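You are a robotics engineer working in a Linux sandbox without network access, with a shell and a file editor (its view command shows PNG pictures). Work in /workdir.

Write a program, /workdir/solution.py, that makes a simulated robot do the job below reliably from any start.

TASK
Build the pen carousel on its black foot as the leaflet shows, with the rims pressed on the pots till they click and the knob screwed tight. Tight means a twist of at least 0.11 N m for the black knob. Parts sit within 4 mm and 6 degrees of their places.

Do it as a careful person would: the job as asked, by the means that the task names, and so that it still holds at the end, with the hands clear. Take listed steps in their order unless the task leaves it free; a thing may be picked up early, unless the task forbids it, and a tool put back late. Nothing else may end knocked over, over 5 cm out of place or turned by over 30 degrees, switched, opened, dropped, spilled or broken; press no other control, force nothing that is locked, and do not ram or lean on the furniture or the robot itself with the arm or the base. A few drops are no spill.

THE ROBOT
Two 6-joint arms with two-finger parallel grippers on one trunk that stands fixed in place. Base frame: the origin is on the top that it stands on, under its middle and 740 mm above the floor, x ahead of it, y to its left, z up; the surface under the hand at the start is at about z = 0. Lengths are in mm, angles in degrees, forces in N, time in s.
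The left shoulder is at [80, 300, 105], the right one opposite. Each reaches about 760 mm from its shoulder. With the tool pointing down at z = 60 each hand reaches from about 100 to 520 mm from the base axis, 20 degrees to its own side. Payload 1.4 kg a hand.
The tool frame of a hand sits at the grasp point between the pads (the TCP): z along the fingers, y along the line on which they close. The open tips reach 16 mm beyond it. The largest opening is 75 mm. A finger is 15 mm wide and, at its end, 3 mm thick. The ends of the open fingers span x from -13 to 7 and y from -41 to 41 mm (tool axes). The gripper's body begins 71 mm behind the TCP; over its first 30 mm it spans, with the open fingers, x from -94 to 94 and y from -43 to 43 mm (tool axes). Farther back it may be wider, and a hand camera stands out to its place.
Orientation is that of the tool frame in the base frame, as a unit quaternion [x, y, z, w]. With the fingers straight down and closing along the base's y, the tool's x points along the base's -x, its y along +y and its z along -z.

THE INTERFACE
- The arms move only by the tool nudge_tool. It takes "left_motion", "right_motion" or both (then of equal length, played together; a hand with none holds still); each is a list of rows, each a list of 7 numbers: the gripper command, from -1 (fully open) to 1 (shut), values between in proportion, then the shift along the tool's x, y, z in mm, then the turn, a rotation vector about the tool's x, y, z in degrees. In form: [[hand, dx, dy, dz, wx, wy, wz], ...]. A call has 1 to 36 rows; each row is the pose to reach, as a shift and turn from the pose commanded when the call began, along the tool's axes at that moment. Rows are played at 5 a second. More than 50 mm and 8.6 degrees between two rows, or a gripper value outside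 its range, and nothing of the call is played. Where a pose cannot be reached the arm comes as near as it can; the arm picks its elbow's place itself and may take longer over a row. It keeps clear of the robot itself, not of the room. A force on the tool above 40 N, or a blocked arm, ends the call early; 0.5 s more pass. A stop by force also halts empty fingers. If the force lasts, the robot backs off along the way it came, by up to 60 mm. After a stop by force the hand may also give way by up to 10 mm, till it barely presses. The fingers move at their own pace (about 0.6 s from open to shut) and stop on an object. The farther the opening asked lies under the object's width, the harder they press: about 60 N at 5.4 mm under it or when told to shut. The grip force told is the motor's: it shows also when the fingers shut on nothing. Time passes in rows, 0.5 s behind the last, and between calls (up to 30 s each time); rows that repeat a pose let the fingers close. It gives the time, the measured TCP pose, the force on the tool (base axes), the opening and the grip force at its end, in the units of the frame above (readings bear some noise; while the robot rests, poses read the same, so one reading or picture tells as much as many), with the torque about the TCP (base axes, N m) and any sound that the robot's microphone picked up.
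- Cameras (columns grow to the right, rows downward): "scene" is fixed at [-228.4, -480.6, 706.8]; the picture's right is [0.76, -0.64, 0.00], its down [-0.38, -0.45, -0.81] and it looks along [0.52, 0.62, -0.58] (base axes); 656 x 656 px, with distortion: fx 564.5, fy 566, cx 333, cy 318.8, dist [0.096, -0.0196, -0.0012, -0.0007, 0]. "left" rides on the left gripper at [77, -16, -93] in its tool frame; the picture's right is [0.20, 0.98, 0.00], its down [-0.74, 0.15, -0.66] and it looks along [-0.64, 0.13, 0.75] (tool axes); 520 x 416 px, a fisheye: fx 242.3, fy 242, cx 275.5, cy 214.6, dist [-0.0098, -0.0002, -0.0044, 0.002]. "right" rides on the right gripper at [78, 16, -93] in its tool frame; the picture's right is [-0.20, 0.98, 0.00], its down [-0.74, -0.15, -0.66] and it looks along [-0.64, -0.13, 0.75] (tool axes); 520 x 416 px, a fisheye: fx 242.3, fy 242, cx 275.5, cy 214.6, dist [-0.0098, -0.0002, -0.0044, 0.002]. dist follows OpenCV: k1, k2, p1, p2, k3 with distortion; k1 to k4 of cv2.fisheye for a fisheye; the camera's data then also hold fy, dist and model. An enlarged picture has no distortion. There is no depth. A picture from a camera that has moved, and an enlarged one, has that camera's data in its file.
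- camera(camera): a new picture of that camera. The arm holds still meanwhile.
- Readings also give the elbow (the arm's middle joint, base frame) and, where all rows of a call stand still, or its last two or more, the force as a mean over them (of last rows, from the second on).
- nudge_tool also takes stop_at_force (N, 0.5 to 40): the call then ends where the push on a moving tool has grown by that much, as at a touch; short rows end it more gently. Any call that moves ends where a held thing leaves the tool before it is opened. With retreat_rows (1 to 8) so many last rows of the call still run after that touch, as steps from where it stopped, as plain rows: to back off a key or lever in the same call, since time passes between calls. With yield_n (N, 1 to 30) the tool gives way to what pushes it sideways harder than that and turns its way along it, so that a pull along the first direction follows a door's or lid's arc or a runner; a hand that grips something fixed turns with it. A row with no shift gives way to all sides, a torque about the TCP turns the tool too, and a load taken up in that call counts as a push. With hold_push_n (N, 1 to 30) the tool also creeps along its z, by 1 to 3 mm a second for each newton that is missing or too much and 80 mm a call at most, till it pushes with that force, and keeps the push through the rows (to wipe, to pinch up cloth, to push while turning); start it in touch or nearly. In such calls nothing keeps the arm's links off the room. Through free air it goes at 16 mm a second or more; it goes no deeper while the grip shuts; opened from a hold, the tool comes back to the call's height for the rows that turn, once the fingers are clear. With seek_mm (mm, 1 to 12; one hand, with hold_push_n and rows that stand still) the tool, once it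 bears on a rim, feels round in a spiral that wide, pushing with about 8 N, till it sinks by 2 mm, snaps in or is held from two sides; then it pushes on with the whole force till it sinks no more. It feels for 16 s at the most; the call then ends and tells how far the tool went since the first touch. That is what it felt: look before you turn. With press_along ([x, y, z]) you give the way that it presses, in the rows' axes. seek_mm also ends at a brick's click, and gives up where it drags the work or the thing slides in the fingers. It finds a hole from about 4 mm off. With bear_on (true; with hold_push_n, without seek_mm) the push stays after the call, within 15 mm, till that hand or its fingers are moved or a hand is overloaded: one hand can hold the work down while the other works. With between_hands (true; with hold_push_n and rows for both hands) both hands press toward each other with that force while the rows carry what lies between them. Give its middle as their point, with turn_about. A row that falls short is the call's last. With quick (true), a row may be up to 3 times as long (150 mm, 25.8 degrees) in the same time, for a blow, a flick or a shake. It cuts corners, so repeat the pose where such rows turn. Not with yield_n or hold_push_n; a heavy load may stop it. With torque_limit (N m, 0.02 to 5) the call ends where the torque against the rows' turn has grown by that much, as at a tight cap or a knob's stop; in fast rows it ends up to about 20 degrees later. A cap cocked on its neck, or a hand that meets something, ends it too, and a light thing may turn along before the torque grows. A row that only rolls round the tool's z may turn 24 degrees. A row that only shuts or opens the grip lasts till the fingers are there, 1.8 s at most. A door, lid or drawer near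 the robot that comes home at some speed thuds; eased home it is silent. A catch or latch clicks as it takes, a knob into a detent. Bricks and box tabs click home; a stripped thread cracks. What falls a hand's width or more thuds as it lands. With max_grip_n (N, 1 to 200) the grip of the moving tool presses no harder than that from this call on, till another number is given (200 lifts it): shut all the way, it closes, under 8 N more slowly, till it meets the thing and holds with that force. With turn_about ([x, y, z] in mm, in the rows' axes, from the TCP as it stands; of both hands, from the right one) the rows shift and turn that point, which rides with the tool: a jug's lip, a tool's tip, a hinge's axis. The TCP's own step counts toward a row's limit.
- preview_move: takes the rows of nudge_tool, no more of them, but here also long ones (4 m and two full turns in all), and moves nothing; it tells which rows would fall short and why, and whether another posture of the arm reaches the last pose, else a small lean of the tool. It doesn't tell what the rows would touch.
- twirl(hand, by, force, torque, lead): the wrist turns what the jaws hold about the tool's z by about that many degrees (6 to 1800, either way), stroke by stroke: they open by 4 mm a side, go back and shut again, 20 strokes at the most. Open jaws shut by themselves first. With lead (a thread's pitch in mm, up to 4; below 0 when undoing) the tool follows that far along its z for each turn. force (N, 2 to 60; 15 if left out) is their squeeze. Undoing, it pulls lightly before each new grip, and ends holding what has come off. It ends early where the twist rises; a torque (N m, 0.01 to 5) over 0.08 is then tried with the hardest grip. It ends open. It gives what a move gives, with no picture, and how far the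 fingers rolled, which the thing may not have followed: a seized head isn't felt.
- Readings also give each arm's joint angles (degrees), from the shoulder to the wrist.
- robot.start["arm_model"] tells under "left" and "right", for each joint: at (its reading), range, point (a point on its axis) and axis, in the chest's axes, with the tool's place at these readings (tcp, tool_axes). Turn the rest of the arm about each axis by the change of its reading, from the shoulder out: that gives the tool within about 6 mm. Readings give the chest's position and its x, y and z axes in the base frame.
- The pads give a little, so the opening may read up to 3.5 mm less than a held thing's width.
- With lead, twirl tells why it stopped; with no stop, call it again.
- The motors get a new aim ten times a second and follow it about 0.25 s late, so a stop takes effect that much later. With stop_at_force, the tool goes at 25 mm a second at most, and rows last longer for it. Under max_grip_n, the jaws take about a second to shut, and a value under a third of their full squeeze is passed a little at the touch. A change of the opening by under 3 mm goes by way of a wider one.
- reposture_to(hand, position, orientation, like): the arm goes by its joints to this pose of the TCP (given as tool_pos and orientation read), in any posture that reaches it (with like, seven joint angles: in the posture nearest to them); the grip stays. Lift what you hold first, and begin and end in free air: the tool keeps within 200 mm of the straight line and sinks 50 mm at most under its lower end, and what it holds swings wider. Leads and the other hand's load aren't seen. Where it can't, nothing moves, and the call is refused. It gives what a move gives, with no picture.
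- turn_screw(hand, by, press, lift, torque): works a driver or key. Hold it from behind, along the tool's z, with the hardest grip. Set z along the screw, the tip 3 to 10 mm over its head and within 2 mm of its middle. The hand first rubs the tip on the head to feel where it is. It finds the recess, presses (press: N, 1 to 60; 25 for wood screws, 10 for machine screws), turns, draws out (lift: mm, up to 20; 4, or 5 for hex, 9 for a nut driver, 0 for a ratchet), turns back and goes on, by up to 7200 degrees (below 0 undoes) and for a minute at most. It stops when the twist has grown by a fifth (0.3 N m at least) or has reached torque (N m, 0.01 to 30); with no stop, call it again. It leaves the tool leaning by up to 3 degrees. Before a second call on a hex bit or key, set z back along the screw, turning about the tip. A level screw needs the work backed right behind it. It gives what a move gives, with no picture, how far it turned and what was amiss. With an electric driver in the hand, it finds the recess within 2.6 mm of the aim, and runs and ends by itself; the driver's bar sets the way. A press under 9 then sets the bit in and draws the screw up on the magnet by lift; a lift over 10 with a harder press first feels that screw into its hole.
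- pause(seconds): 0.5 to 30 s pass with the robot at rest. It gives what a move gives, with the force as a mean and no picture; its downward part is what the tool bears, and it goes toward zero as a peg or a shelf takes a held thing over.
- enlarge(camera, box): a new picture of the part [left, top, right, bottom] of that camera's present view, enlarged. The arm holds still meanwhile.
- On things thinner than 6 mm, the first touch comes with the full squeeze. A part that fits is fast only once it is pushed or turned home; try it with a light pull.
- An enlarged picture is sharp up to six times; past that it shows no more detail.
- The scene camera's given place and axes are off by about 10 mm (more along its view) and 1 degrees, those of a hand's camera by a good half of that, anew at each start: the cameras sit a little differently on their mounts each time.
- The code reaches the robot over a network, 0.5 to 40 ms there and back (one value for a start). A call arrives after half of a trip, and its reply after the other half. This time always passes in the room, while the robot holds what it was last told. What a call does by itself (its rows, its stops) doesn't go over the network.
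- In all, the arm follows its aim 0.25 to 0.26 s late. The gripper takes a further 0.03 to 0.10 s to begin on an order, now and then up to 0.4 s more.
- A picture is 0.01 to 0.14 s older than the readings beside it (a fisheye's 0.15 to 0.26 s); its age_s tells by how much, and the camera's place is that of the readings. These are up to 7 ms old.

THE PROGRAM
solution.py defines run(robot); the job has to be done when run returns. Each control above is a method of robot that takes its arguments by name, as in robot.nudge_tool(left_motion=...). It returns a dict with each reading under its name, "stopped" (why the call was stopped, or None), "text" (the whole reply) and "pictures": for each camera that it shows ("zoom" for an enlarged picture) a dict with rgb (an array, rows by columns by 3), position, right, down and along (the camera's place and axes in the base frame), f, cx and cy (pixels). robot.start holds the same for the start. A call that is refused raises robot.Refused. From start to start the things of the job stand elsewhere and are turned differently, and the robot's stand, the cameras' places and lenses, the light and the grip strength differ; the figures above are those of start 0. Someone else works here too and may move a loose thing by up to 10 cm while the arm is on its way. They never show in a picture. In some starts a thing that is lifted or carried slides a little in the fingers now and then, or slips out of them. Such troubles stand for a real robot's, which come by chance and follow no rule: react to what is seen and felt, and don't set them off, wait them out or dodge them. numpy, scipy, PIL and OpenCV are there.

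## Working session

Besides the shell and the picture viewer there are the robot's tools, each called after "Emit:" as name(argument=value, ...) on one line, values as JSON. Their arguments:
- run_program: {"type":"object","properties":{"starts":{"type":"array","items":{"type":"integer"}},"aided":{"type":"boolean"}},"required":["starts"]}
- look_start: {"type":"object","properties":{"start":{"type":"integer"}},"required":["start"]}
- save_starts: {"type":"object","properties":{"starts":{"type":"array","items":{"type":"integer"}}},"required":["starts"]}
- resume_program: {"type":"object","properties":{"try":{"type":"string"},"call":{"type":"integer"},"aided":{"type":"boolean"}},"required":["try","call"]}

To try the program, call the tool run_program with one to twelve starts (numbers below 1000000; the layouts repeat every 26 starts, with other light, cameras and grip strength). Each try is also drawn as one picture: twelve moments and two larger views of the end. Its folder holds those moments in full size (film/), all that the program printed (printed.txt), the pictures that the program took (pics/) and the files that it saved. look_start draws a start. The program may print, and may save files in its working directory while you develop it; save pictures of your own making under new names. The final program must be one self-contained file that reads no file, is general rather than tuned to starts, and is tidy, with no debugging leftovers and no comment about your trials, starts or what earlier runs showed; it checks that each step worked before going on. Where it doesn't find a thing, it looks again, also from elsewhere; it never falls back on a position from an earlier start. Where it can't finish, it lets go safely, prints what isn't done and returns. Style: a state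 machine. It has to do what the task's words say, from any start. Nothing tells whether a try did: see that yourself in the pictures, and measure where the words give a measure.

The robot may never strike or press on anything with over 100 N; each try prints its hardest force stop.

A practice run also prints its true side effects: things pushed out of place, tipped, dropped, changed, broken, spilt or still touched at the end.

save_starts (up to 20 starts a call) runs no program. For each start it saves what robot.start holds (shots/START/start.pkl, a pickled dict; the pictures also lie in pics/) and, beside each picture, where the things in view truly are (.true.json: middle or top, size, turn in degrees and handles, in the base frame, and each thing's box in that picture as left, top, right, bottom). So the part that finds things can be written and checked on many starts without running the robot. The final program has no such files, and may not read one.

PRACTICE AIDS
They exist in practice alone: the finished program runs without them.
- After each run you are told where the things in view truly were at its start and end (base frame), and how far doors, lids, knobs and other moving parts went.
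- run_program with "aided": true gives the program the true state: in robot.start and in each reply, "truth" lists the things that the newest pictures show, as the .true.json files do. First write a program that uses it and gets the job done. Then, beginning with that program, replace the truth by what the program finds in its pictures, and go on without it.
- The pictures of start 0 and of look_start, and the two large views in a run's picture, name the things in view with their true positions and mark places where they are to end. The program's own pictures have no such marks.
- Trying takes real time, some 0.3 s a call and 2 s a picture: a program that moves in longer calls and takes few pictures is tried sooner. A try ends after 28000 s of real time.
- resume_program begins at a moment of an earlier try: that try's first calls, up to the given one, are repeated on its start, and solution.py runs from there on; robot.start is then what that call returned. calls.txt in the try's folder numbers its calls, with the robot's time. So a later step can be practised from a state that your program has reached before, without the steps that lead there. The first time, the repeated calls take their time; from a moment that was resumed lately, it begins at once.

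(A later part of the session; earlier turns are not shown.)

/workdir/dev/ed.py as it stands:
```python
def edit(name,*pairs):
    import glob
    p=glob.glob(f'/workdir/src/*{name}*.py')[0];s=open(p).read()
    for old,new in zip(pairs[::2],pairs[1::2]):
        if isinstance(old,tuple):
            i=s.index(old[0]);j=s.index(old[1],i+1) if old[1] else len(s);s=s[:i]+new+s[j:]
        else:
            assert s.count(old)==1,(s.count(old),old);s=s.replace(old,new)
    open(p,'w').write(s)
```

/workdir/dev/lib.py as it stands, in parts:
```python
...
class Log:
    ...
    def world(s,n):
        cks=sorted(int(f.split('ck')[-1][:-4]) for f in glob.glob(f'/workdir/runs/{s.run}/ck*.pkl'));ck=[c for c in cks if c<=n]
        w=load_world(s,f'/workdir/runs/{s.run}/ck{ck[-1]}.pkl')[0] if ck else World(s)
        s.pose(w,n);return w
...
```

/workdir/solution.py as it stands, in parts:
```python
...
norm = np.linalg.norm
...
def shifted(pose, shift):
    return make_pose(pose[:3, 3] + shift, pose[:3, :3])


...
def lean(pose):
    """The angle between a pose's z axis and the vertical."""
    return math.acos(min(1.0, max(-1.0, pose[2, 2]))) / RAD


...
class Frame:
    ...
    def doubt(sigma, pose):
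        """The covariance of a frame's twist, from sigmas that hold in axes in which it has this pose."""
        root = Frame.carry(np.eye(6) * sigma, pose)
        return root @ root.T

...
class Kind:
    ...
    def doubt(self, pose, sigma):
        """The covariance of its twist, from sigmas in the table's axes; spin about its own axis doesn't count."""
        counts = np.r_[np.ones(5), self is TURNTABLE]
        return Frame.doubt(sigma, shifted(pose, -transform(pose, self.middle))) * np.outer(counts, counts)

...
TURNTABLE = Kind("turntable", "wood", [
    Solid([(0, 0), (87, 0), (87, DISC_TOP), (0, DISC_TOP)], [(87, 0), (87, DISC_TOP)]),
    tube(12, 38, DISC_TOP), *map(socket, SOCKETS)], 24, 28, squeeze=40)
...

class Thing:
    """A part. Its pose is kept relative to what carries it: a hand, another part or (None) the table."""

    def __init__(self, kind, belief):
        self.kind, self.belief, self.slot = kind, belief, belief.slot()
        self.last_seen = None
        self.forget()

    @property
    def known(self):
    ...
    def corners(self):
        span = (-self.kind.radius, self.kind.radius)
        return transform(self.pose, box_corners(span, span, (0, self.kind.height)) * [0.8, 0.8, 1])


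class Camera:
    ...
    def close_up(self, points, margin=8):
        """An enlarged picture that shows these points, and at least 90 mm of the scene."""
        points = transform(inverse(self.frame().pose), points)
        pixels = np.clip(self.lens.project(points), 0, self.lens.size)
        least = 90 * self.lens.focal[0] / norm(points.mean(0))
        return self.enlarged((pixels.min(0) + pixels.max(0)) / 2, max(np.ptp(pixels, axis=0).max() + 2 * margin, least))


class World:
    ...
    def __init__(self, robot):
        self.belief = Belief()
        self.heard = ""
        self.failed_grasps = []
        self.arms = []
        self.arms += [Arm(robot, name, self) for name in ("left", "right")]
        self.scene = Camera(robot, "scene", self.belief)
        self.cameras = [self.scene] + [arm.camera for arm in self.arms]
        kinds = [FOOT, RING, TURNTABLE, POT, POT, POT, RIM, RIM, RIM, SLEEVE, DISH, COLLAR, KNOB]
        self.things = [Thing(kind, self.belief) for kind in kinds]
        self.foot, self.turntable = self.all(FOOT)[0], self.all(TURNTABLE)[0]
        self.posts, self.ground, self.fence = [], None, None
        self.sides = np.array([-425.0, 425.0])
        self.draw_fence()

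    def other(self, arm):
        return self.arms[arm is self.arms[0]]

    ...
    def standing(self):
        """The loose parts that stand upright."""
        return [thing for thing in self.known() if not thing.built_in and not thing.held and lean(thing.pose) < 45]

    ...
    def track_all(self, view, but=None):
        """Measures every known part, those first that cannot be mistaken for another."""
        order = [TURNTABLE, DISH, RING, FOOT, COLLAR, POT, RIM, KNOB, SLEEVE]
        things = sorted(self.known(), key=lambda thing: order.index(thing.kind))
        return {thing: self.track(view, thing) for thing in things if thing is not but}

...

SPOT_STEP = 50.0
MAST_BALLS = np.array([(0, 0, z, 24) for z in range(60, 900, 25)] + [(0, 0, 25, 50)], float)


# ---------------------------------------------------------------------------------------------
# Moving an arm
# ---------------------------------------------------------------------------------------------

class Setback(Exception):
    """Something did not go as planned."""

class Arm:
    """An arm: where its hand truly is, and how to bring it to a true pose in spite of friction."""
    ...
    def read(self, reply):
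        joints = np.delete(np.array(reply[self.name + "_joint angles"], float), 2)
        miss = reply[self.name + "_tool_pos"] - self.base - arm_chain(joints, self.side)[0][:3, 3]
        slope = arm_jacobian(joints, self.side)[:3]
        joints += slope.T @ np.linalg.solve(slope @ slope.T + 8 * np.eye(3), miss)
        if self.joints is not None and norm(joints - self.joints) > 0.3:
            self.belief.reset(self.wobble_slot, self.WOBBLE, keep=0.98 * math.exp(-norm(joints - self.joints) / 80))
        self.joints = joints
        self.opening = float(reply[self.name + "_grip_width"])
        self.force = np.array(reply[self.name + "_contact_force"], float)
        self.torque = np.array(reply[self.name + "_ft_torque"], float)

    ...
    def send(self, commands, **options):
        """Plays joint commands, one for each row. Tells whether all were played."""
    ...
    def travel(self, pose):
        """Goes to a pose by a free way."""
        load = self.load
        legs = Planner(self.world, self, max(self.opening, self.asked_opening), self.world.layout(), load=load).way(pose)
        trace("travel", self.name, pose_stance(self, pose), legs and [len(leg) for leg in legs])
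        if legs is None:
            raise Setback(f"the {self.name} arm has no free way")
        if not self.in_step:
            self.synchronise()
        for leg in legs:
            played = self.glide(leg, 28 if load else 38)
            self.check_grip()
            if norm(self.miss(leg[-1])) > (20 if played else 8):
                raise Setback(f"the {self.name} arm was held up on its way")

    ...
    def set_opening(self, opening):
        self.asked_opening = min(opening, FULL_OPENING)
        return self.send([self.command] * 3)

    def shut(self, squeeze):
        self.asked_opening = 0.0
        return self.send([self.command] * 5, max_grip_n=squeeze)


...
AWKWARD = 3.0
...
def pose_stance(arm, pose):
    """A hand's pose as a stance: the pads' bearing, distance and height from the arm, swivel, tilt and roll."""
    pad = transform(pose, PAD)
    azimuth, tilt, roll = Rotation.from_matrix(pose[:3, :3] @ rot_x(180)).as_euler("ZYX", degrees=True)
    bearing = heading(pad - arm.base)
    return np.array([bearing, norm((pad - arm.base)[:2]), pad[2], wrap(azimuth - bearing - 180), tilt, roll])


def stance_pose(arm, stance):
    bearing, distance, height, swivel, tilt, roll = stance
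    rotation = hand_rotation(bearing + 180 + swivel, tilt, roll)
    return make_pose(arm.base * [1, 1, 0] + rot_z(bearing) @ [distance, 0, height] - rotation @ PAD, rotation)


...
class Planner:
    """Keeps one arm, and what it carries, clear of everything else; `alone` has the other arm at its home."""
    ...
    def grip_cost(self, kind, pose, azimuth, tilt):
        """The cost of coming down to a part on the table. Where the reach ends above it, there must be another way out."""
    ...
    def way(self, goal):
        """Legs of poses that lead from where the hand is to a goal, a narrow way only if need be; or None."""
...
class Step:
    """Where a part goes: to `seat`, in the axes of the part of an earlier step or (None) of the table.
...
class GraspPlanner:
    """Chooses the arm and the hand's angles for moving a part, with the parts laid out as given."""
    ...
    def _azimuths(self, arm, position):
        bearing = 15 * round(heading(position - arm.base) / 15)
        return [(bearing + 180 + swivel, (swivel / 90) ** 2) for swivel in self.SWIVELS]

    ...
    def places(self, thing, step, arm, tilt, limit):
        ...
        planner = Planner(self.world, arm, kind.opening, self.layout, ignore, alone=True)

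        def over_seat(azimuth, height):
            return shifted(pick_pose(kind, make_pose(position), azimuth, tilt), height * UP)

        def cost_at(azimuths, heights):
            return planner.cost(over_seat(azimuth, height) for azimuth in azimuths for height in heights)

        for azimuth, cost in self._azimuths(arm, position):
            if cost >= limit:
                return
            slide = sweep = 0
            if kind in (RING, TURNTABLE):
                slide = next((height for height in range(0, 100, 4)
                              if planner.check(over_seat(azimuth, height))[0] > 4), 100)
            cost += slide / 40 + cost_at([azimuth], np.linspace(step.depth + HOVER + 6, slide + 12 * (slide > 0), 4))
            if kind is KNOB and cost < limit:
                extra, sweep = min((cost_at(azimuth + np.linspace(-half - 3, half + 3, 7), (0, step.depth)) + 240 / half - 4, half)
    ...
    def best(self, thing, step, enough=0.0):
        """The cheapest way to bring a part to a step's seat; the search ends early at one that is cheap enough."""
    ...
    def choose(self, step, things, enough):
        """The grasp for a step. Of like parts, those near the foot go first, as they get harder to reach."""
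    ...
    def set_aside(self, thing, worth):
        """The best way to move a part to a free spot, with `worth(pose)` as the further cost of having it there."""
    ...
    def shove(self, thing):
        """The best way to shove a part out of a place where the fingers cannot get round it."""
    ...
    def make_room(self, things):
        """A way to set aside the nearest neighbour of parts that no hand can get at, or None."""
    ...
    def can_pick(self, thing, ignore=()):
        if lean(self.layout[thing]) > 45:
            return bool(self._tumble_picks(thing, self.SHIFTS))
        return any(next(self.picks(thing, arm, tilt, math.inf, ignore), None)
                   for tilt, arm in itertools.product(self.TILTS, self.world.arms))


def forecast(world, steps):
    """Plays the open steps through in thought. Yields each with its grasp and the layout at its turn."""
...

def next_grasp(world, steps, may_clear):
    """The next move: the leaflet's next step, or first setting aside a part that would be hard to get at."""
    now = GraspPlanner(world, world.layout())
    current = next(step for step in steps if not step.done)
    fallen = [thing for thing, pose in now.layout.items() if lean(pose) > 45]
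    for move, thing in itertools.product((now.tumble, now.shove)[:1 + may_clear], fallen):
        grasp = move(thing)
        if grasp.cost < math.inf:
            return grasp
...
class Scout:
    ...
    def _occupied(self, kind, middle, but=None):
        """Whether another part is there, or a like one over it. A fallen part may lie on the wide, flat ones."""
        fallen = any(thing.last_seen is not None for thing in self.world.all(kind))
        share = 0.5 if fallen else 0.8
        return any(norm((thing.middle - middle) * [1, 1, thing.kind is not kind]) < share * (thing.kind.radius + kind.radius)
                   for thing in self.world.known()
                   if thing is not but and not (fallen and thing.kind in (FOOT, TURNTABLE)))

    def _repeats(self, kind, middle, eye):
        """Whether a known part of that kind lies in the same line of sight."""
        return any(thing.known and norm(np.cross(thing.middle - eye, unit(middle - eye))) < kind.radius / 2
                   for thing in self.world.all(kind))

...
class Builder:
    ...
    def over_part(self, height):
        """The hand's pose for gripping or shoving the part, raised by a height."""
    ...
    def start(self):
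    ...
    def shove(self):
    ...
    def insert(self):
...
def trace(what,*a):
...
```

```bash
cd /workdir; cat dev/build.py; cat src/10_geometry.py src/30_robot_model.py
```

```text
"""build.py [extra dev scripts...] -> solution.py ; with no args builds the clean final file"""
import glob,sys,re
src=''.join(open(f).read() for f in sorted(glob.glob('/workdir/src/*.py')))
if len(sys.argv)>1:
    out=src+''.join('\n'+open(f).read() for f in sys.argv[1:] if f!='-')+'\n'+open('/workdir/dev/trace.py').read()
else:
    out=''.join(l for l in src.splitlines(True) if not l.lstrip().startswith('trace(') and '#DEV' not in l).rstrip('\n')+'\n'
compile(out,'solution.py','exec')
open('/workdir/solution.py','w').write(out);print(len(out.splitlines()),'lines')
"""Builds the pen carousel on its foot, in the order of the leaflet.

Every part is a solid of revolution. Its outline is fitted to the pictures, and one Kalman filter
turns these fits into the poses of the parts and the errors of the arms and cameras. A state
machine (Builder) fetches each part, lines it up by eye, sets it in place and checks the result.
Lengths are in mm and angles in degrees; poses are 4 x 4 matrices.
"""
import contextlib
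import enum
import functools
import itertools
import math
from dataclasses import dataclass, replace

import cv2
import numpy as np
from scipy.sparse.csgraph import dijkstra
from scipy.spatial import ConvexHull
from scipy.spatial.distance import cdist
from scipy.spatial.transform import Rotation

# ---------------------------------------------------------------------------------------------
# Poses
# ---------------------------------------------------------------------------------------------

RAD = math.pi / 180
UP = np.array([0.0, 0.0, 1.0])
norm = np.linalg.norm


def rot_x(angle):
    c, s = math.cos(angle * RAD), math.sin(angle * RAD)
    return np.array([[1, 0, 0], [0, c, -s], [0, s, c]])


def rot_y(angle):
    c, s = math.cos(angle * RAD), math.sin(angle * RAD)
    return np.array([[c, 0, s], [0, 1, 0], [-s, 0, c]])


def rot_z(angle):
    c, s = math.cos(angle * RAD), math.sin(angle * RAD)
    return np.array([[c, -s, 0], [s, c, 0], [0, 0, 1]])


def make_pose(position=(0, 0, 0), rotation=None):
    pose = np.eye(4)
    pose[:3, 3] = position
    if rotation is not None:
        pose[:3, :3] = rotation
    return pose


def inverse(pose):
    return make_pose(-pose[:3, :3].T @ pose[:3, 3], pose[:3, :3].T)


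def transform(pose, points):
    return np.asarray(points, float) @ pose[:3, :3].T + pose[:3, 3]


def shifted(pose, shift):
    return make_pose(pose[:3, 3] + shift, pose[:3, :3])


def twist_pose(twist):
    """The pose of a twist: a shift and a rotation vector."""
    return make_pose(twist[:3], cv2.Rodrigues(twist[3:] * RAD)[0])


def pose_twist(pose):
    return np.r_[pose[:3, 3], Rotation.from_matrix(pose[:3, :3]).as_rotvec(degrees=True)]


def wrap(angle, period=360):
    return (angle + period / 2) % period - period / 2


def heading(vector):
    return math.atan2(vector[1], vector[0]) / RAD


def lean(pose):
    """The angle between a pose's z axis and the vertical."""
    return math.acos(min(1.0, max(-1.0, pose[2, 2]))) / RAD


def lies(pose):
    return 45 < lean(pose) < 135


def unit(vectors):
    return vectors / (norm(vectors, axis=-1, keepdims=True) + 1e-12)


# ---------------------------------------------------------------------------------------------
# The Kalman filter
# ---------------------------------------------------------------------------------------------

class Frame:
    """A pose, and how it moves (as a twist in its own axes) with the filter's unknowns."""

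    def __init__(self, pose, slope=None):
        self.pose = pose
        self.slope = np.zeros((6, Belief.SIZE)) if slope is None else slope

    @staticmethod
    def carry(slope, pose):
        back, (x, y, z) = pose[:3, :3].T, pose[:3, 3] * RAD
        lever = np.array([[0, z, -y], [-z, 0, x], [y, -x, 0]])
        return np.vstack([back @ (slope[:3] + lever @ slope[3:]), back @ slope[3:]])

    @staticmethod
    def doubt(sigma, pose):
        """The covariance of a frame's twist, from sigmas that hold in axes in which it has this pose."""
        root = Frame.carry(np.eye(6) * sigma, pose)
        return root @ root.T

    def __matmul__(self, other):
        return Frame(self.pose @ other.pose, self.carry(self.slope, other.pose) + other.slope)

    def inverse(self):
        back = inverse(self.pose)
        return Frame(back, -self.carry(self.slope, back))


class Belief:
    """Mean and covariance of all unknowns, handed out in slots of six."""

    SIZE = 174

    def __init__(self):
        self.mean = np.zeros(self.SIZE)
        self.cov = np.zeros((self.SIZE, self.SIZE))
        self.used = 0

    def slot(self, sigma=0.0, mean=0.0):
        slot = slice(self.used, self.used + 6)
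        self.used += 6
        self.reset(slot, sigma)
        self.mean[slot] = mean
        return slot

    def reset(self, slot, sigma, keep=0.0):
        """Forgets a slot, all but the share `keep`."""
        self.mean[slot] *= keep
        self.cov[slot] *= keep
        self.cov[:, slot] *= keep
        self.loosen(slot, np.multiply(sigma, math.sqrt(1 - keep ** 2)))

    def loosen(self, slot, sigma, pose=np.eye(4)):
        self.cov[slot, slot] += Frame.doubt(sigma, pose)

    def frame(self, slot):
        frame = Frame(twist_pose(self.mean[slot]))
        frame.slope[:, slot] = np.eye(6)
        frame.slope[:3, slot.start:slot.start + 3] = frame.pose[:3, :3].T
        return frame

    def spread(self, frame):
        return frame.slope @ self.cov @ frame.slope.T

    def update(self, frame, information, pull):
        """Takes in a measurement of a frame's twist, given in information form."""
        cross = self.cov @ frame.slope.T
        gain = cross @ np.linalg.inv(np.eye(6) + information @ frame.slope @ cross)
        self.mean += gain @ pull
        self.cov -= gain @ information @ cross.T
        self.cov = (self.cov + self.cov.T) / 2


# ---------------------------------------------------------------------------------------------
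# The shape of the robot
# ---------------------------------------------------------------------------------------------

JOINT_LOW = np.array([-148.0, -88, 26, -88, 2, -118])
JOINT_HIGH = np.array([173.0, 118, 175, 88, 178, 118])
STRETCHED = 48.0
UPPER_ARM, FOREARM, FOREARM_KINK, WRIST_LINK = 264.0, 252.24, 13.76, 74.3
WRIST_TO_TCP = np.array([44.0, 0, 166])
PAD = np.array([-1.0, 0, 10])
FULL_OPENING = 75.0
BORNE_MASSES = np.array([[0, 0, 0, 0], [1.3, 0.9, 0.8, 0.7], [0, 0.9, 0.8, 0.7],
                         [0, 0, 0.8, 0.7], [0, 0, 0, 0.7], [0, 0, 0, 0.7]])


def arm_base(side):
    return np.array([60, 300 * side, 105.1])


def arm_chain(joints, side):
    """The tool's pose, and a point on each joint's axis with that axis, seen from the arm's base."""
    turn = rot_z(-side * joints[0])
    shoulder = 20 * turn[:, 0]
    elbow = shoulder + UPPER_ARM * (turn @ rot_y(joints[1])[:, 2])
    pitch = elbow + FOREARM * (turn @ rot_y(joints[1] + joints[2] - FOREARM_KINK)[:, 2])
    link = turn @ rot_y(joints[1] + joints[2] + joints[3])
    wrist = pitch + WRIST_LINK * link[:, 2]
    tool = link @ rot_x(-side * (joints[4] - 90)) @ rot_z(-side * joints[5])
    points = np.array([np.zeros(3), shoulder, elbow, pitch, wrist, wrist])
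    axes = np.array([-side * UP, turn[:, 1], turn[:, 1], turn[:, 1], -side * link[:, 0], -side * tool[:, 2]])
    return make_pose(wrist + tool @ WRIST_TO_TCP, tool), points, axes


def arm_joints(tool, side):
    """The joint angles for a tool pose seen from the arm's base, or None if it is too far."""
    wrist = tool[:3, 3] - tool[:3, :3] @ WRIST_TO_TCP
    bearing = heading(wrist)
    local = rot_z(-bearing) @ tool[:3, :3]
    pitch = math.atan2(local[0, 2], local[2, 2]) % (2 * math.pi)
    out = math.hypot(wrist[0], wrist[1]) - 20 - WRIST_LINK * math.sin(pitch)
    up = wrist[2] - WRIST_LINK * math.cos(pitch)
    cosine = (out ** 2 + up ** 2 - UPPER_ARM ** 2 - FOREARM ** 2) / (2 * UPPER_ARM * FOREARM)
    if abs(cosine) > 1:
        return None
    bend = math.acos(cosine)
    lift = (math.atan2(out, up) - math.atan2(FOREARM * math.sin(bend), UPPER_ARM + FOREARM * cosine)) / RAD
    elbow = bend / RAD + FOREARM_KINK
    return np.array([-side * bearing, lift, elbow, pitch / RAD - lift - elbow,
                     90 + side * math.asin(min(1.0, max(-1.0, local[1, 2]))) / RAD,
                     -side * math.atan2(local[1, 0], local[1, 1]) / RAD])


def arm_jacobian(joints, side):
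    """The tool's twist, in base axes, for one degree of each joint."""
    tool, points, axes = arm_chain(joints, side)
    return np.hstack([np.cross(axes, tool[:3, 3] - points) * RAD, axes]).T


def gravity_load(joints, side):
    """About how many newton metres the arm's own weight puts on each joint."""
    tool, points, axes = arm_chain(joints, side)
    centres = np.array([(points[1] + points[2]) / 2, (points[2] + points[3]) / 2, points[4],
                        transform(tool, [-39, 0, -86])])
    lever = BORNE_MASSES @ centres - BORNE_MASSES.sum(1)[:, None] * points
    return 0.0098 * (lever[:, 0] * axes[:, 1] - lever[:, 1] * axes[:, 0])


def hand_rotation(azimuth, tilt, roll=0.0):
    """Fingers down, the camera's side toward `azimuth`, then that side lowered by `tilt`."""
    return rot_z(azimuth) @ rot_y(tilt) @ rot_x(180 + roll)


def hand_pose(pad, azimuth, tilt):
    """The tool's pose that puts the middle of the pads at a point."""
    rotation = hand_rotation(azimuth, tilt)
    return make_pose(pad - rotation @ PAD, rotation)


def box_corners(*spans):
    return np.array(list(itertools.product(*spans)), float)


# A finger is given as (tool x, distance from its pad's face, tool z).
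FINGER_CORNERS = np.array([[5.54, 2.77, 16.06], [5.64, 7.55, -11.69], [6.86, 22.27, -49.88], [4.91, 0.1, 15.96],
                           [-5.7, 0.12, 15.97], [-18.46, 0.08, 1.49], [-49.63, 2.15, -33.12]])
FINGER_EDGES = [(0, 1, 14), (1, 2, 24), (3, 0, 3), (3, 4, 6), (4, 5, 10), (5, 6, 14)]
FINGER_HULLS = [ConvexHull(np.vstack(layers)).equations for layers in (
    [box_corners((-6, 5.5), (0, 3), (16,)), box_corners((-31, 5.7), (0, 7.6), (-12,))],
    [box_corners((-31, 5.7), (0, 7.6), (-12,)), box_corners((-68, 7), (2, 23), (-50, -62))])]
PALM_HULL = ConvexHull(box_corners((-98, 9), (-62, 62), (-90, -59))).equations


def finger_outline(opening):
    """The edges of the open fingers that stand out against the background for the hand's camera."""
    points, tangents = [], []
    for side in (1, -1):
        corners = (FINGER_CORNERS + [0, opening / 2, 0]) * [1, side, 1]
        for a, b, count in FINGER_EDGES:
            points.append(np.linspace(corners[a], corners[b], count + 4)[2:-2])
            tangents.append(np.tile(unit(corners[b] - corners[a]), (count, 1)))
    curve = np.repeat(np.arange(len(points)), [len(edge) for edge in points])
    points = np.vstack(points)
    return Outline(points, np.vstack(tangents), unit(points * [0, 1, 0]), curve)


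def hull_hides(planes, points, eye, margin):
    start = points @ planes[:, :3].T + planes[:, 3] - margin
    end = planes[:, :3] @ eye + planes[:, 3] - margin
    crossing = start / (start - end + 1e-12)
    enter = np.where(end < start, crossing, 0).max(1)
    leave = np.where(end > start, crossing, 1).min(1)
    return np.maximum(enter, 0) < np.minimum(leave, 1)


def gripper_hides(points, eye, opening, margin):
    """Which points the gripper hides from the eye, all in the tool's axes."""
    hidden = hull_hides(PALM_HULL, points, eye, margin)
    for side, planes in itertools.product((1, -1), FINGER_HULLS):
        mirror, pad = np.array([1, side, 1]), np.array([0, opening / 2, 0])
        hidden |= hull_hides(planes, points * mirror - pad, eye * mirror - pad, margin)
    return hidden


def finger_balls():
    balls = []
    for z in (14.5, 9, 3, -4, -12, -21, -31, -42, -54):
        radius = np.interp(z, (-50, -12, 16), (11.5, 3.8, 1.5))
        back = np.interp(z, (-54, -35, 16), (-97, -53, -6))
        count = math.ceil((6 - back) / (5 + radius))
        balls += [(x, radius, z, radius) for x in np.linspace(back + radius, 6 - radius, count)]
    return np.array(balls)


FINGER_BALLS = finger_balls()
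PALM_BALLS = np.array([(x, y, -75, 15) for x in np.linspace(-84, -5, 6) for y in np.linspace(-30, 30, 5)]
                      + [(-44, 0, z, 31) for z in (-100, -122, -144, -166)] + [(-80, 0, -98, 22)])
CAMERA_CORNERS = transform(make_pose((83.5, -17.3, -100.5), rot_z(-11.5) @ rot_y(-41)), box_corners(*[(-10, 10)] * 3))


@functools.lru_cache
def hand_balls(opening, side):
    """Balls (x, y, z, radius) that cover the fingers, then the palm and camera, in the tool's axes."""
    finger = FINGER_BALLS + [0, opening / 2, 0, 0]
    stalk = np.linspace((-12, 0, -123, 8), (75, -15 * side, -105, 8), 9)
    return np.vstack([finger, finger * [1, -1, 1, 1], PALM_BALLS, stalk, [(87, -17 * side, -102, 20)]])


def floor_gap(pose, side):
    """How far the hand, but for the ends of its fingers, stays over the table."""
    balls = hand_balls(FULL_OPENING, side)[:-1]
    balls = np.vstack([balls[balls[:, 2] < -50], np.c_[CAMERA_CORNERS * [1, side, 1], np.ones(8)]])
    return (transform(pose, balls[:, :3])[:, 2] - balls[:, 3]).min()


def ball_gaps(points, balls):
    return (cdist(points, balls[:, :3]) - balls[:, 3]).min(1)


def plate_gaps(points):
    """How far points lie from the room that the robot keeps free round the plates that its arms stand on."""
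    return norm(np.maximum(abs(np.abs(points) - arm_base(1) * [1, 1, 0]) - [44, 113, 56], 0), axis=-1)


def own_gap(joints, side, opening):
    """The room that the hand has toward the arms' bases and plates, and toward its own upper arm."""
    tool, points, _ = arm_chain(joints, side)
    hand = hand_balls(opening, side)
    centres = transform(tool, hand[:, :3])
    bases = box_corners((0,), (0, -2 * arm_base(side)[1]), (-70, -35, 0), (54,))
    arm = np.vstack([bases, np.linspace((*points[1], 50), (*points[2], 45), 9)])
    gaps = plate_gaps(centres + arm_base(side)) - hand[:, 3]
    return min((ball_gaps(centres, arm) - hand[:, 3]).min(), gaps.min())


def link_balls(points, axes, side):
    """Balls that cover the arm from its shoulder to its wrist."""
    motor = 60 * side * axes[4]
    heel = points[2] + 60 * Rotation.from_rotvec((FOREARM_KINK - 90) * RAD * axes[2]).apply(unit(points[3] - points[2]))
    centres = np.vstack([np.linspace(points[1], points[2], 8), np.linspace(heel, points[3], 8),
                         (points[3] + points[4] + motor) / 2, points[4] + motor])
    return np.c_[centres, [40] * 7 + [54, 57, 45, 38, 36, 34, 34, 34, 40, 38, 38]]
```

```bash
cd /workdir; cat src/40_vision.py; python3 dev/build.py; awk 'length>120' solution.py | wc -l; awk 'length>120{print NR": "$0}' solution.py; python3 -m pyflakes solution.py 2>&1 | head
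```

```text
# ---------------------------------------------------------------------------------------------
# Pictures
# ---------------------------------------------------------------------------------------------

def ramp(value, zero, one):
    return np.clip((value - zero) / (one - zero), 0, 1)


def sample(image, pixels):
    pixels = pixels.astype(np.float32)
    return cv2.remap(image, pixels[..., 0], pixels[..., 1], cv2.INTER_LINEAR)


class Lens:
    """Where points, given in the camera's axes, show in its picture."""

    def __init__(self, picture):
        self.focal = np.array([picture["f"], picture.get("fy", picture["f"])])
        self.centre = np.array([picture["cx"], picture["cy"]])
        self.dist, self.fisheye = picture.get("dist"), picture.get("model") == "fisheye"
        self.size = np.array(picture["rgb"].shape[1::-1])

    def project(self, points):
        x, y, z, k = points[..., 0], points[..., 1], points[..., 2], self.dist
        if self.fisheye:
            radius = np.hypot(x, y) + 1e-9
            angle = np.arctan2(radius, z)
            t = angle * angle
            scale = angle * (1 + t * (k[0] + t * (k[1] + t * (k[2] + t * k[3])))) / radius
            u, v = x * scale, y * scale
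        else:
            u, v = x / np.maximum(z, 1), y / np.maximum(z, 1)
            if self.dist is not None:
                t = np.minimum(u * u + v * v, 1.5)
                scale = 1 + t * (k[0] + t * (k[1] + t * k[4]))
                u, v = (u * scale + 2 * k[2] * u * v + k[3] * (t + 2 * u * u),
                        v * scale + 2 * k[3] * u * v + k[2] * (t + 2 * v * v))
        return np.stack([u, v], -1) * self.focal + self.centre

    def shows(self, points, border=4):
        pixels = self.project(points)
        ahead = points[..., 2] > 0.48 * norm(points, axis=-1)
        return ahead & (pixels > border).all(-1) & (pixels < self.size - 1 - border).all(-1)


def picture_pose(picture):
    left, _, right = np.linalg.svd(np.c_[picture["right"], picture["down"], picture["along"]])
    return make_pose(picture["position"], left @ right)


def colour_cast(picture):
    """The colour that grey has in a wide picture, most of which is grey table and wall."""
    pixels = cv2.blur(picture["rgb"].astype(np.float32), (5, 5))[::3, ::3].reshape(-1, 3)
    pixels = pixels[pixels.sum(1) >= np.percentile(pixels.sum(1), 45)] + 1
    tints = pixels / pixels.mean(1, keepdims=True)
    cast = np.median(tints, 0)
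    for width in (0.04, 0.03, 0.02, 0.02):
        cast = np.average(tints, 0, np.exp(-((tints - cast) ** 2).sum(1) / width ** 2) + 1e-12)
    return cast.astype(np.float32)


@dataclass
class Match:
    """A fitted outline: its twist from the expected pose, what that tells, and how well it fits."""

    twist: np.ndarray
    information: np.ndarray
    pull: np.ndarray
    support: float
    surprise: float
    colour: float = 1.0

    @property
    def quality(self):
        return self.support * min(1.0, self.colour / 0.8)

    @property
    def merit(self):
        return self.quality - 0.012 * self.surprise


class View:
    """One picture, with the means to fit an outline to it."""

    def __init__(self, picture, camera):
        self.camera, self.lens = camera, Lens(picture)
        self.image = picture["rgb"].astype(np.float32) / camera.cast
        self.image *= 140 / max(float(np.percentile(self.image[::4, ::4].max(2), 80)), 30.0)
        self.cache = {}
        self.gradient = self._gradient(cv2.GaussianBlur(self.image, (0, 0), 0.7 if self.lens.fisheye else 0.9))
        self.faint = max(1.5, 2.2 * float(np.percentile(norm(self.gradient[::4, ::4], axis=2), 40)))

    @staticmethod
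    def _gradient(image):
        return np.dstack([cv2.Sobel(image, -1, 1, 0), cv2.Sobel(image, -1, 0, 1)]) / 8

    def _shrunk(self, level):
        if level not in self.cache:
            self.cache[level] = (cv2.pyrDown(self._shrunk(level - 1)) if level
                                 else cv2.GaussianBlur(self.image, (0, 0), 0.7))
        return self.cache[level]

    def edge_map(self, level):
        """The direction of the edges, as the cosine and sine of twice its angle; small where there are none."""
        if ("edges", level) not in self.cache:
            gx, gy = np.split(self._gradient(self._shrunk(level)), 2, axis=2)
            xx, yy, xy = (gx * gx).sum(2), (gy * gy).sum(2), (gx * gy).sum(2)
            strongest = cv2.dilate(xx + yy, np.ones((3, 3), np.uint8))
            directions = np.dstack([xx - yy, 2 * xy]) / (strongest + 40)[..., None]
            self.cache["edges", level] = cv2.GaussianBlur(directions, (0, 0), 0.8)
        return self.cache["edges", level]

    def colour_map(self, colour, level=0):
        """How well each pixel agrees with a colour, from 0 to 1."""
        if (colour, level) not in self.cache:
            red, green, blue = cv2.split(self._shrunk(level))
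            light = (red + green + blue) / 3
            warm, yellow = (red - green) / (light + 6), (green - blue) / (light + 6)
            tint = np.hypot(red - green, green - blue) / (light + 25)
            factors = {
                "blue": lambda: ramp(yellow, -0.15, -0.3) * ramp(warm, -0.05, -0.15),
                "red": lambda: ramp(warm - yellow, 0.3, 0.6) * ramp(warm, 0.3, 0.5),
                "brass": lambda: ramp(yellow, 0.3, 0.48) * ramp(warm, 0.05, 0.14),
                "wood": lambda: ramp(warm, 0.14, 0.22) * ramp(yellow, 0.12, 0.2) * ramp(yellow, 0.7, 0.55),
                "beige": lambda: ramp(yellow, 0.05, 0.11) * ramp(yellow, 0.5, 0.38) * ramp(warm, 0.28, 0.19),
                "black": lambda: ramp(light, 75, 50) * ramp(tint, 0.3, 0.18),
                "silver": lambda: ramp(light, 15, 35) * ramp(tint, 0.35, 0.15),
            }
            self.cache[colour, level] = factors[colour]()
        return self.cache[colour, level]

    def _trace(self, pose, outline):
        """The outline's pixels and its normals there."""
        pixels = self.lens.project(transform(pose, outline.points))
        along = unit(self.lens.project(transform(pose, outline.points + 0.05 * outline.tangents)) - pixels)
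        return pixels, along[:, ::-1] * [-1, 1]

    def _flow(self, pose, points):
        """How each point's pixel moves with the twist of the pose: points by 2 by 6."""
        local = transform(pose, points)
        pixels = self.lens.project(local)
        shift = np.stack([(self.lens.project(local + 0.05 * axis) - pixels) / 0.05 for axis in pose[:3, :3].T], 2)
        return np.concatenate([shift, np.cross(points[:, None], shift) * RAD], 2)

    def guesses(self, pose, spread, outline, skin=None, colour=None, count=2):
        """Searches three sigmas round a pose. Gives the best twists with their scores, and the step in pixels."""
        outline = outline.only(np.unique(np.linspace(0, len(outline.points) - 1, 110).astype(int)))
        pixels, normals = self._trace(pose, outline)
        root = np.linalg.cholesky(spread + 1e-8 * np.eye(6))
        _, sizes, modes = np.linalg.svd(self._flow(pose, outline.points).reshape(-1, 6) @ root, full_matrices=False)
        reach = 3.2 * sizes / math.sqrt(len(pixels))
        step = max(1.4, float(np.sqrt(np.linalg.eigvalsh(np.cov(pixels.T))[0])) / 14)
        while np.prod(2 * np.round(reach / step) + 1) > 5000:
            step *= 1.1
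        axes = [np.arange(-round(r / step), round(r / step) + 1) for r in reach]
        nodes = np.stack(np.meshgrid(*axes), -1).reshape(-1, 6)
        sigmas = nodes * step * 3.2 / np.maximum(reach, 1e-9)
        near = norm(np.maximum(abs(nodes) - 0.5, 0) * step / np.maximum(reach, 1e-9), axis=1) < 1.15
        nodes, twists = nodes[near], sigmas[near] @ modes @ root.T
        turns = pose[:3, :3] @ Rotation.from_rotvec(twists[:, 3:], degrees=True).as_matrix()
        places = transform(pose, twists[:, :3])[:, None]
        level = max(0, round(math.log2(step / 1.4)))

        def gather(image, points):
            return sample(image, self.lens.project(points @ turns.transpose(0, 2, 1) + places) / 2 ** level)

        doubled = np.stack([normals[:, 0] ** 2 - normals[:, 1] ** 2, 2 * normals[:, 0] * normals[:, 1]], 1)
        scores = (gather(self.edge_map(level), outline.points) * doubled).sum(2).mean(1)
        if colour:
            scores *= gather(self.colour_map(colour, level), skin[::len(skin) // 40 + 1]).mean(1)
        found = []
        while len(found) < count and scores.max() > 0.08:
            best = scores.argmax()
            found.append((twists[best], float(scores[best])))
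            scores[norm(nodes - nodes[best], axis=1) < 2.9] = 0
        return found, step

    def _edges(self, pixels, normals, reach):
        """The distance along each normal to the likeliest edge, and whether there is one."""
        offsets = np.arange(-math.ceil(reach) - 1, math.ceil(reach) + 2)
        where = pixels[:, None] + offsets[:, None] * normals[:, None]
        if "gradient" not in self.cache:
            self.cache["gradient"] = [np.ascontiguousarray(half) for half in np.split(self.gradient, 2, axis=2)]
        gx, gy = (sample(half, where) for half in self.cache["gradient"])
        nx, ny = normals.T[:, :, None, None]
        across, along = norm(gx * nx + gy * ny, axis=2), norm(gx * ny - gy * nx, axis=2)[:, 1:-1]
        before, here, after = across[:, :-2], across[:, 1:-1], across[:, 2:]
        peak = (here >= before) & (here > after) & (here > self.faint) & (here > 1.6 * along)
        exact = offsets[1:-1] + np.where(peak, 0.5 * (before - after) / np.minimum(before - 2 * here + after, -1e-6), 0)
        merit = peak * np.sqrt(here) * np.exp(-(exact / reach) ** 2)
        best = np.arange(len(pixels)), merit.argmax(1)
        return exact[best], peak[best]

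    def fit(self, pose, spread, outline_at, twist, reach):
        """Pulls an outline onto the picture's edges, starting from a twist.

        Each curve may look a little wider or higher than its model, and the whole a little larger.
        """
        prior = np.linalg.inv(spread + 1e-6 * np.eye(6))
        outline = outline_at(pose @ twist_pose(twist))
        if len(outline.points) < 14:
            return None
        pixel = float(np.median(norm(transform(pose, outline.points), axis=1))) / self.lens.focal[0]
        noise = 0.45 + 0.07 / pixel
        curves, member = np.unique(outline.curve, return_inverse=True)
        member = np.eye(len(curves))[member]
        slack = np.r_[[0.08 + 0.2 * pixel] * len(curves), [0.15 + 0.1 * pixel] * len(curves), 0.3, 0.3, 0.6]
        for width in np.geomspace(max(reach, 3 * noise), 3 * noise, 4):
            now = pose @ twist_pose(twist)
            pixels, normals = self._trace(now, outline)
            gap, found = self._edges(pixels, normals, width)
            slope = (self._flow(now, outline.points) * normals[..., None]).sum(1)
            wider = (slope[:, :3] * outline.outward).sum(1)
            larger = ((pixels - pixels.mean(0)) * normals).sum(1) / norm(pixels.std(0))
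            slope = np.hstack([slope[:, :3] @ twist_pose(twist)[:3, :3].T, slope[:, 3:],
                               member * wider[:, None], member * slope[:, 2:3], normals, larger[:, None]])
            goal, miss = gap + slope[:, :6] @ twist, gap
            for scale in (1.0, 0.7, 0.5, 0.5):
                weight = found / (1 + (miss / (scale * width)) ** 2) ** 2 / (width / 3) ** 2
                matrix, vector = slope.T @ (slope * weight[:, None]), slope.T @ (weight * goal)
                matrix[6:, 6:] += np.diag(slack ** -2.0)
                others = np.linalg.solve(matrix[6:, 6:], np.c_[matrix[6:, :6], vector[6:]])
                information = matrix[:6, :6] - matrix[:6, 6:] @ others[:, :6]
                pull = vector[:6] - matrix[:6, 6:] @ others[:, 6]
                twist = np.linalg.solve(information + prior, pull)
                extra = others[:, 6] - others[:, :6] @ twist
                miss = goal - slope @ np.r_[twist, extra]
        support = float(np.mean(found & (abs(miss) < 1.7 * noise)))
        strain = float(((extra / slack) ** 2).sum())
        return Match(twist, information, pull, support * float(ramp(strain, 200, 25)), float(twist @ prior @ twist))


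2677 lines
17
1091:                 _, match = self.match(view, kind, pose @ turn, kind.doubt(thing.pose @ turn, [3, 3, 2, 2, 2, 2]), hidden)
1143:                 _, match = self.match(view, kind, back @ pose, spread, lambda points: np.zeros(len(points), bool), promise=0.2)
1407:         legs = Planner(self.world, self, max(self.opening, self.asked_opening), self.world.layout(), load=load).way(pose)
1614:         """The cost of coming down to a part on the table. Where the reach ends above it, there must be another way out."""
1725:     TUMBLES = [(tilt, tilt - math.copysign(turn, tilt)) for turn in (90, 80) for tilt in (-42, -33, -25, -15, 38, 47, 54)]
1778:                 extra, sweep = min((cost_at(azimuth + np.linspace(-half - 3, half + 3, 7), (0, step.depth)) + 240 / half - 4, half)
1831:         costs = abs(norm((spots - arm.base)[:, :2], axis=1) - 350) / 100 - np.minimum(room, 60) / 20 - np.minimum(inside, 30) / 15
1884:                     cost += rank / 8 + ahead[2] / 10 + planner.grip_cost(kind, shifted(pose, ahead), azimuth, grasp.new_tilt)
1920:             for tilt, (azimuth, cost), back in itertools.product((0, 20, 40), self._azimuths(arm, middle), (12, 25, 40)):
1929:                     best = Grasp(cost, thing, arm, tilt, azimuth, step=Step(kind, None, middle + shift, 0), stroke=stroke)
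1979:         crowds = current.kind is TURNTABLE and step is not current and thing.kind.height > 20 and reach < TURNTABLE.radius + 7
1986:                       and other is not thing and norm(other.position - thing.position) < 220 and now.can_pick(thing, [other])]
2028:         return any(norm((thing.middle - middle) * [1, 1, thing.kind is not kind]) < share * (thing.kind.radius + kind.radius)
2057:             if thing and quality > 0.45 and not self._occupied(kind, middle) and not self._repeats(kind, middle, eye[:3, 3]):
2124:             planner, sight = (Planner(world, arm, arm.opening, world.layout(), but, alone=True) for but in ((), [thing]))
2361:                 results.append(world.track_all(camera.close_up(np.vstack([thing.corners(), (support or thing).corners()]))))
2468:         lookouts = [stance_pose(arm, pose_stance(arm, self.over_part(0)) * [1, 1, 0, 1, 1, 1] + [0, -back, 125, 0, 0, 0])
python3.13: No module named pyflakes
```

```bash
cd /workdir; cat > /tmp/e.py <<'E'
import sys; sys.path.insert(0,'/workdir/dev')
from ed import edit
edit('world',
'''                _, match = self.match(view, kind, pose @ turn, kind.doubt(thing.pose @ turn, [3, 3, 2, 2, 2, 2]), hidden)
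''','''                spread = kind.doubt(thing.pose @ turn, [3, 3, 2, 2, 2, 2])
                _, match = self.match(view, kind, pose @ turn, spread, hidden)
''',
'''                _, match = self.match(view, kind, back @ pose, spread, lambda points: np.zeros(len(points), bool), promise=0.2)
''','''                _, match = self.match(view, kind, back @ pose, spread, nothing_hidden, promise=0.2)
''',
'''SPOT_STEP = 50.0
MAST_BALLS = np.array([(0, 0, z, 24) for z in range(60, 900, 25)] + [(0, 0, 25, 50)], float)


''','',
'''class Thing:
''','''SPOT_STEP = 50.0
MAST_BALLS = np.array([(0, 0, z, 24) for z in range(60, 900, 25)] + [(0, 0, 25, 50)], float)


def nothing_hidden(points):
    return np.zeros(len(points), bool)


class Thing:
''',
'''        self.arms = []
        self.arms += [Arm(''','''        self.arms = [Arm(''')
edit('60_arm',
'''        load = self.load
        legs = Planner(self.world, self, max(self.opening, self.asked_opening), self.world.layout(), load=load).way(pose)
''','''        load, opening = self.load, max(self.opening, self.asked_opening)
        legs = Planner(self.world, self, opening, self.world.layout(), load=load).way(pose)
''',
'''"_contact_force"], float)''','''"_contact_force"], float)  #DEV''',
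'''"_ft_torque"], float)''','''"_ft_torque"], float)  #DEV''',
'''        return self.send([self.command] * 3)''','''        self.send([self.command] * 3)''',
'''        return self.send([self.command] * 5, max''','''        self.send([self.command] * 5, max''')
edit('planner',
'''"""The cost of coming down to a part on the table. Where the reach ends above it, there must be another way out."""''',
'''"""The cost of coming down to a part. Where the reach ends above it, there must be another way out."""''',
'''    TUMBLES = [(tilt, tilt - math.copysign(turn, tilt)) for turn in (90, 80) for tilt in (-42, -33, -25, -15, 38, 47, 54)]
''','''    TUMBLES = [(tilt, tilt - math.copysign(turn, tilt))
               for turn in (90, 80) for tilt in (-42, -33, -25, -15, 38, 47, 54)]
''',
'''                extra, sweep = min((cost_at(azimuth + np.linspace(-half - 3, half + 3, 7), (0, step.depth)) + 240 / half - 4, half)
                                   for half in (60, 50, 40, 25))
''','''                extra, sweep = min((stroke_cost(azimuth, half), half) for half in (60, 50, 40, 25))
''',
'''        for azimuth, cost in self._azimuths(arm, position):
            if cost >= limit:''','''        def stroke_cost(azimuth, half):
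            return cost_at(azimuth + np.linspace(-half - 3, half + 3, 7), (0, step.depth)) + 240 / half - 4

        for azimuth, cost in self._azimuths(arm, position):
            if cost >= limit:''',
'''        costs = abs(norm((spots - arm.base)[:, :2], axis=1) - 350) / 100 - np.minimum(room, 60) / 20 - np.minimum(inside, 30) / 15
''','''        reach = norm((spots - arm.base)[:, :2], axis=1)
        costs = abs(reach - 350) / 100 - np.minimum(room, 60) / 20 - np.minimum(inside, 30) / 15
''',
'''                    cost += rank / 8 + ahead[2] / 10 + planner.grip_cost(kind, shifted(pose, ahead), azimuth, grasp.new_tilt)
''','''                    cost += rank / 8 + ahead[2] / 10
                    cost += planner.grip_cost(kind, shifted(pose, ahead), azimuth, grasp.new_tilt)
''',
'''            for tilt, (azimuth, cost), back in itertools.product((0, 20, 40), self._azimuths(arm, middle), (12, 25, 40)):
''','''            azimuths, step = self._azimuths(arm, middle), Step(kind, None, middle + shift, 0)
            for tilt, (azimuth, cost), back in itertools.product((0, 20, 40), azimuths, (12, 25, 40)):
''',
'''step=Step(kind, None, middle + shift, 0), stroke''','''step=step, stroke''',
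('''def next_grasp(''',''),'''def clear_ahead(world, steps, current):
    """A way to set aside, while that is easy, a part that would be in the way or hard to get at later; or None."""
    now = GraspPlanner(world, world.layout())
    for step, grasp, layout in forecast(world, steps):
        thing = step.thing
        gap = norm((thing.position - world.foot.position)[:2]) - thing.kind.radius - TURNTABLE.radius
        crowds = current.kind is TURNTABLE and step is not current and thing.kind.height > 20 and gap < 7
        trace("forecast", thing.kind.name, round(grasp.pick_cost, 1), crowds) if crowds or grasp.pick_cost > 1 else 0
        if not crowds and grasp.pick_cost < AWKWARD:
            continue
        if now.can_pick(thing):
            movers = [thing]
        else:
            movers = [other for other in world.standing()
                      if other is not thing and other.kind not in (TURNTABLE, current.kind)
                      and norm(other.position - thing.position) < 220 and now.can_pick(thing, [other])]
        for mover in movers:
            def worth(pose):
                cost = GraspPlanner(world, {**layout, mover: pose}).best(thing, step, enough=0.5).pick_cost
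                if cost < AWKWARD:
                    return cost
                return math.inf if mover is thing else AWKWARD

            aside = now.set_aside(mover, worth)
            if aside and (crowds or aside.pick_cost < grasp.pick_cost + 0.2 or aside.cost < grasp.cost - AWKWARD):
                return aside
    return None


def next_grasp(world, steps, may_clear):
    """The next move: standing up a fallen part, clearing the way, or else the leaflet's next step."""
    now = GraspPlanner(world, world.layout())
    current = next(step for step in steps if not step.done)
    fallen = [thing for thing, pose in now.layout.items() if lean(pose) > 45]
    for move, thing in itertools.product([now.tumble, now.shove] if may_clear else [now.tumble], fallen):
        grasp = move(thing)
        if grasp.cost < math.inf:
            return grasp
    aside = may_clear and clear_ahead(world, steps, current)
    if aside:
        return aside
    grasp = now.choose(current, [thing for thing in world.standing() if thing.kind is current.kind], enough=0)
    wanted = [thing for thing in now.layout if thing.kind is current.kind and not thing.built_in]
    if grasp.cost == math.inf:
        grasp = min((now.shove(thing) for thing in wanted), key=lambda grasp: grasp.cost)
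    return grasp if grasp.cost < math.inf else now.make_room(wanted) or grasp


''')
edit('scout',
'''        return any(norm((thing.middle - middle) * [1, 1, thing.kind is not kind]) < share * (thing.kind.radius + kind.radius)
''','''        return any(norm((thing.middle - middle) * [1, 1, thing.kind is not kind])
                   < share * (thing.kind.radius + kind.radius)
''',
'''            if thing and quality > 0.45 and not self._occupied(kind, middle) and not self._repeats(kind, middle, eye[:3, 3]):
''','''            taken = self._occupied(kind, middle) or self._repeats(kind, middle, eye[:3, 3])
            if thing and quality > 0.45 and not taken:
''',
'''            planner, sight = (Planner(world, arm, arm.opening, world.layout(), but, alone=True) for but in ((), [thing]))
''','''            planner = Planner(world, arm, arm.opening, world.layout(), alone=True)
            sight = Planner(world, arm, arm.opening, world.layout(), ignore=[thing])
''')
edit('builder',
'''                results.append(world.track_all(camera.close_up(np.vstack([thing.corners(), (support or thing).corners()]))))
''','''                view = camera.close_up(np.vstack([thing.corners(), (support or thing).corners()]))
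                results.append(world.track_all(view))
''',
'''        lookouts = [stance_pose(arm, pose_stance(arm, self.over_part(0)) * [1, 1, 0, 1, 1, 1] + [0, -back, 125, 0, 0, 0])
                    for back in (0, 30, 60)]
''','''        bearing, distance, _, *angles = pose_stance(arm, self.over_part(0))
        lookouts = [stance_pose(arm, [bearing, distance - back, 125, *angles]) for back in (0, 30, 60)]
''')
E
python3 /tmp/e.py; python3 dev/build.py; awk 'length>120{print NR": "$0}' solution.py; cat > dev/unused.py <<'E'
import ast,collections,re
s=open('/workdir/solution.py').read();t=ast.parse(s)
c=collections.Counter(re.findall(r'[A-Za-z_]\w*',re.sub(r'""".*?"""','',s,flags=re.S)))
for n in ast.walk(t):
    if isinstance(n,(ast.FunctionDef,ast.ClassDef)) and c[n.name]<2 and not n.name.startswith('__') and n.name.upper() not in s:print('def',n.name)
    if isinstance(n,ast.alias) and c[(n.asname or n.name)]<2:print('import',n.name)
loads={n.attr for n in ast.walk(t) if isinstance(n,ast.Attribute) and isinstance(n.ctx,ast.Load)}|{n.id for n in ast.walk(t) if isinstance(n,ast.Name) and isinstance(n.ctx,ast.Load)}
for n in ast.walk(t):
    if isinstance(n,ast.Attribute) and isinstance(n.ctx,ast.Store) and n.attr not in loads:print('attr',n.attr,n.lineno)
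    if isinstance(n,ast.Name) and isinstance(n.ctx,ast.Store) and n.id not in loads and n.id!='_':print('name',n.id,n.lineno)
for f in ast.walk(t):
    if isinstance(f,ast.FunctionDef):
        L={n.id for n in ast.walk(f) if isinstance(n,ast.Name) and isinstance(n.ctx,ast.Load)}
        for a in [a.arg for a in f.args.args]+[n.id for n in ast.walk(f) if isinstance(n,ast.Name) and isinstance(n.ctx,ast.Store)]:
            if a not in L and a not in('_','self'):print('local',f.name,a)
E
python3 dev/unused.py; grep -n "#" solution.py | grep -v "# ---" ; grep -n -i "trace\|truth\|open(" solution.py; python3 - <<'E'
import re
s=open('/workdir/solution.py').read()
print([s[:m.start()].count('\n') for m in re.finditer(r'\n\n\n\n',s)],[s[:m.start()].count('\n') for m in re.finditer(r'[^\n]\n\n(def|class|# ---)',s)])
E
```

```text
2701 lines
attr sag_slot 1203
attr scale_slot 1205
23:# Poses
97:# The Kalman filter
173:# The shapes of the parts
372:# The shape of the robot
453:# A finger is given as (tool x, distance from its pad's face, tool z).
555:# Pictures
787:# What is where
1181:# Moving an arm
1498:# Finding a free way
2023:# Finding the parts
2239:# The job
2282:    # Helpers
2438:    # States
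685:    def _trace(self, pose, outline):
701:        pixels, normals = self._trace(pose, outline)
763:            pixels, normals = self._trace(now, outline)
[] [19, 97, 173, 555, 1181, 2023]
```

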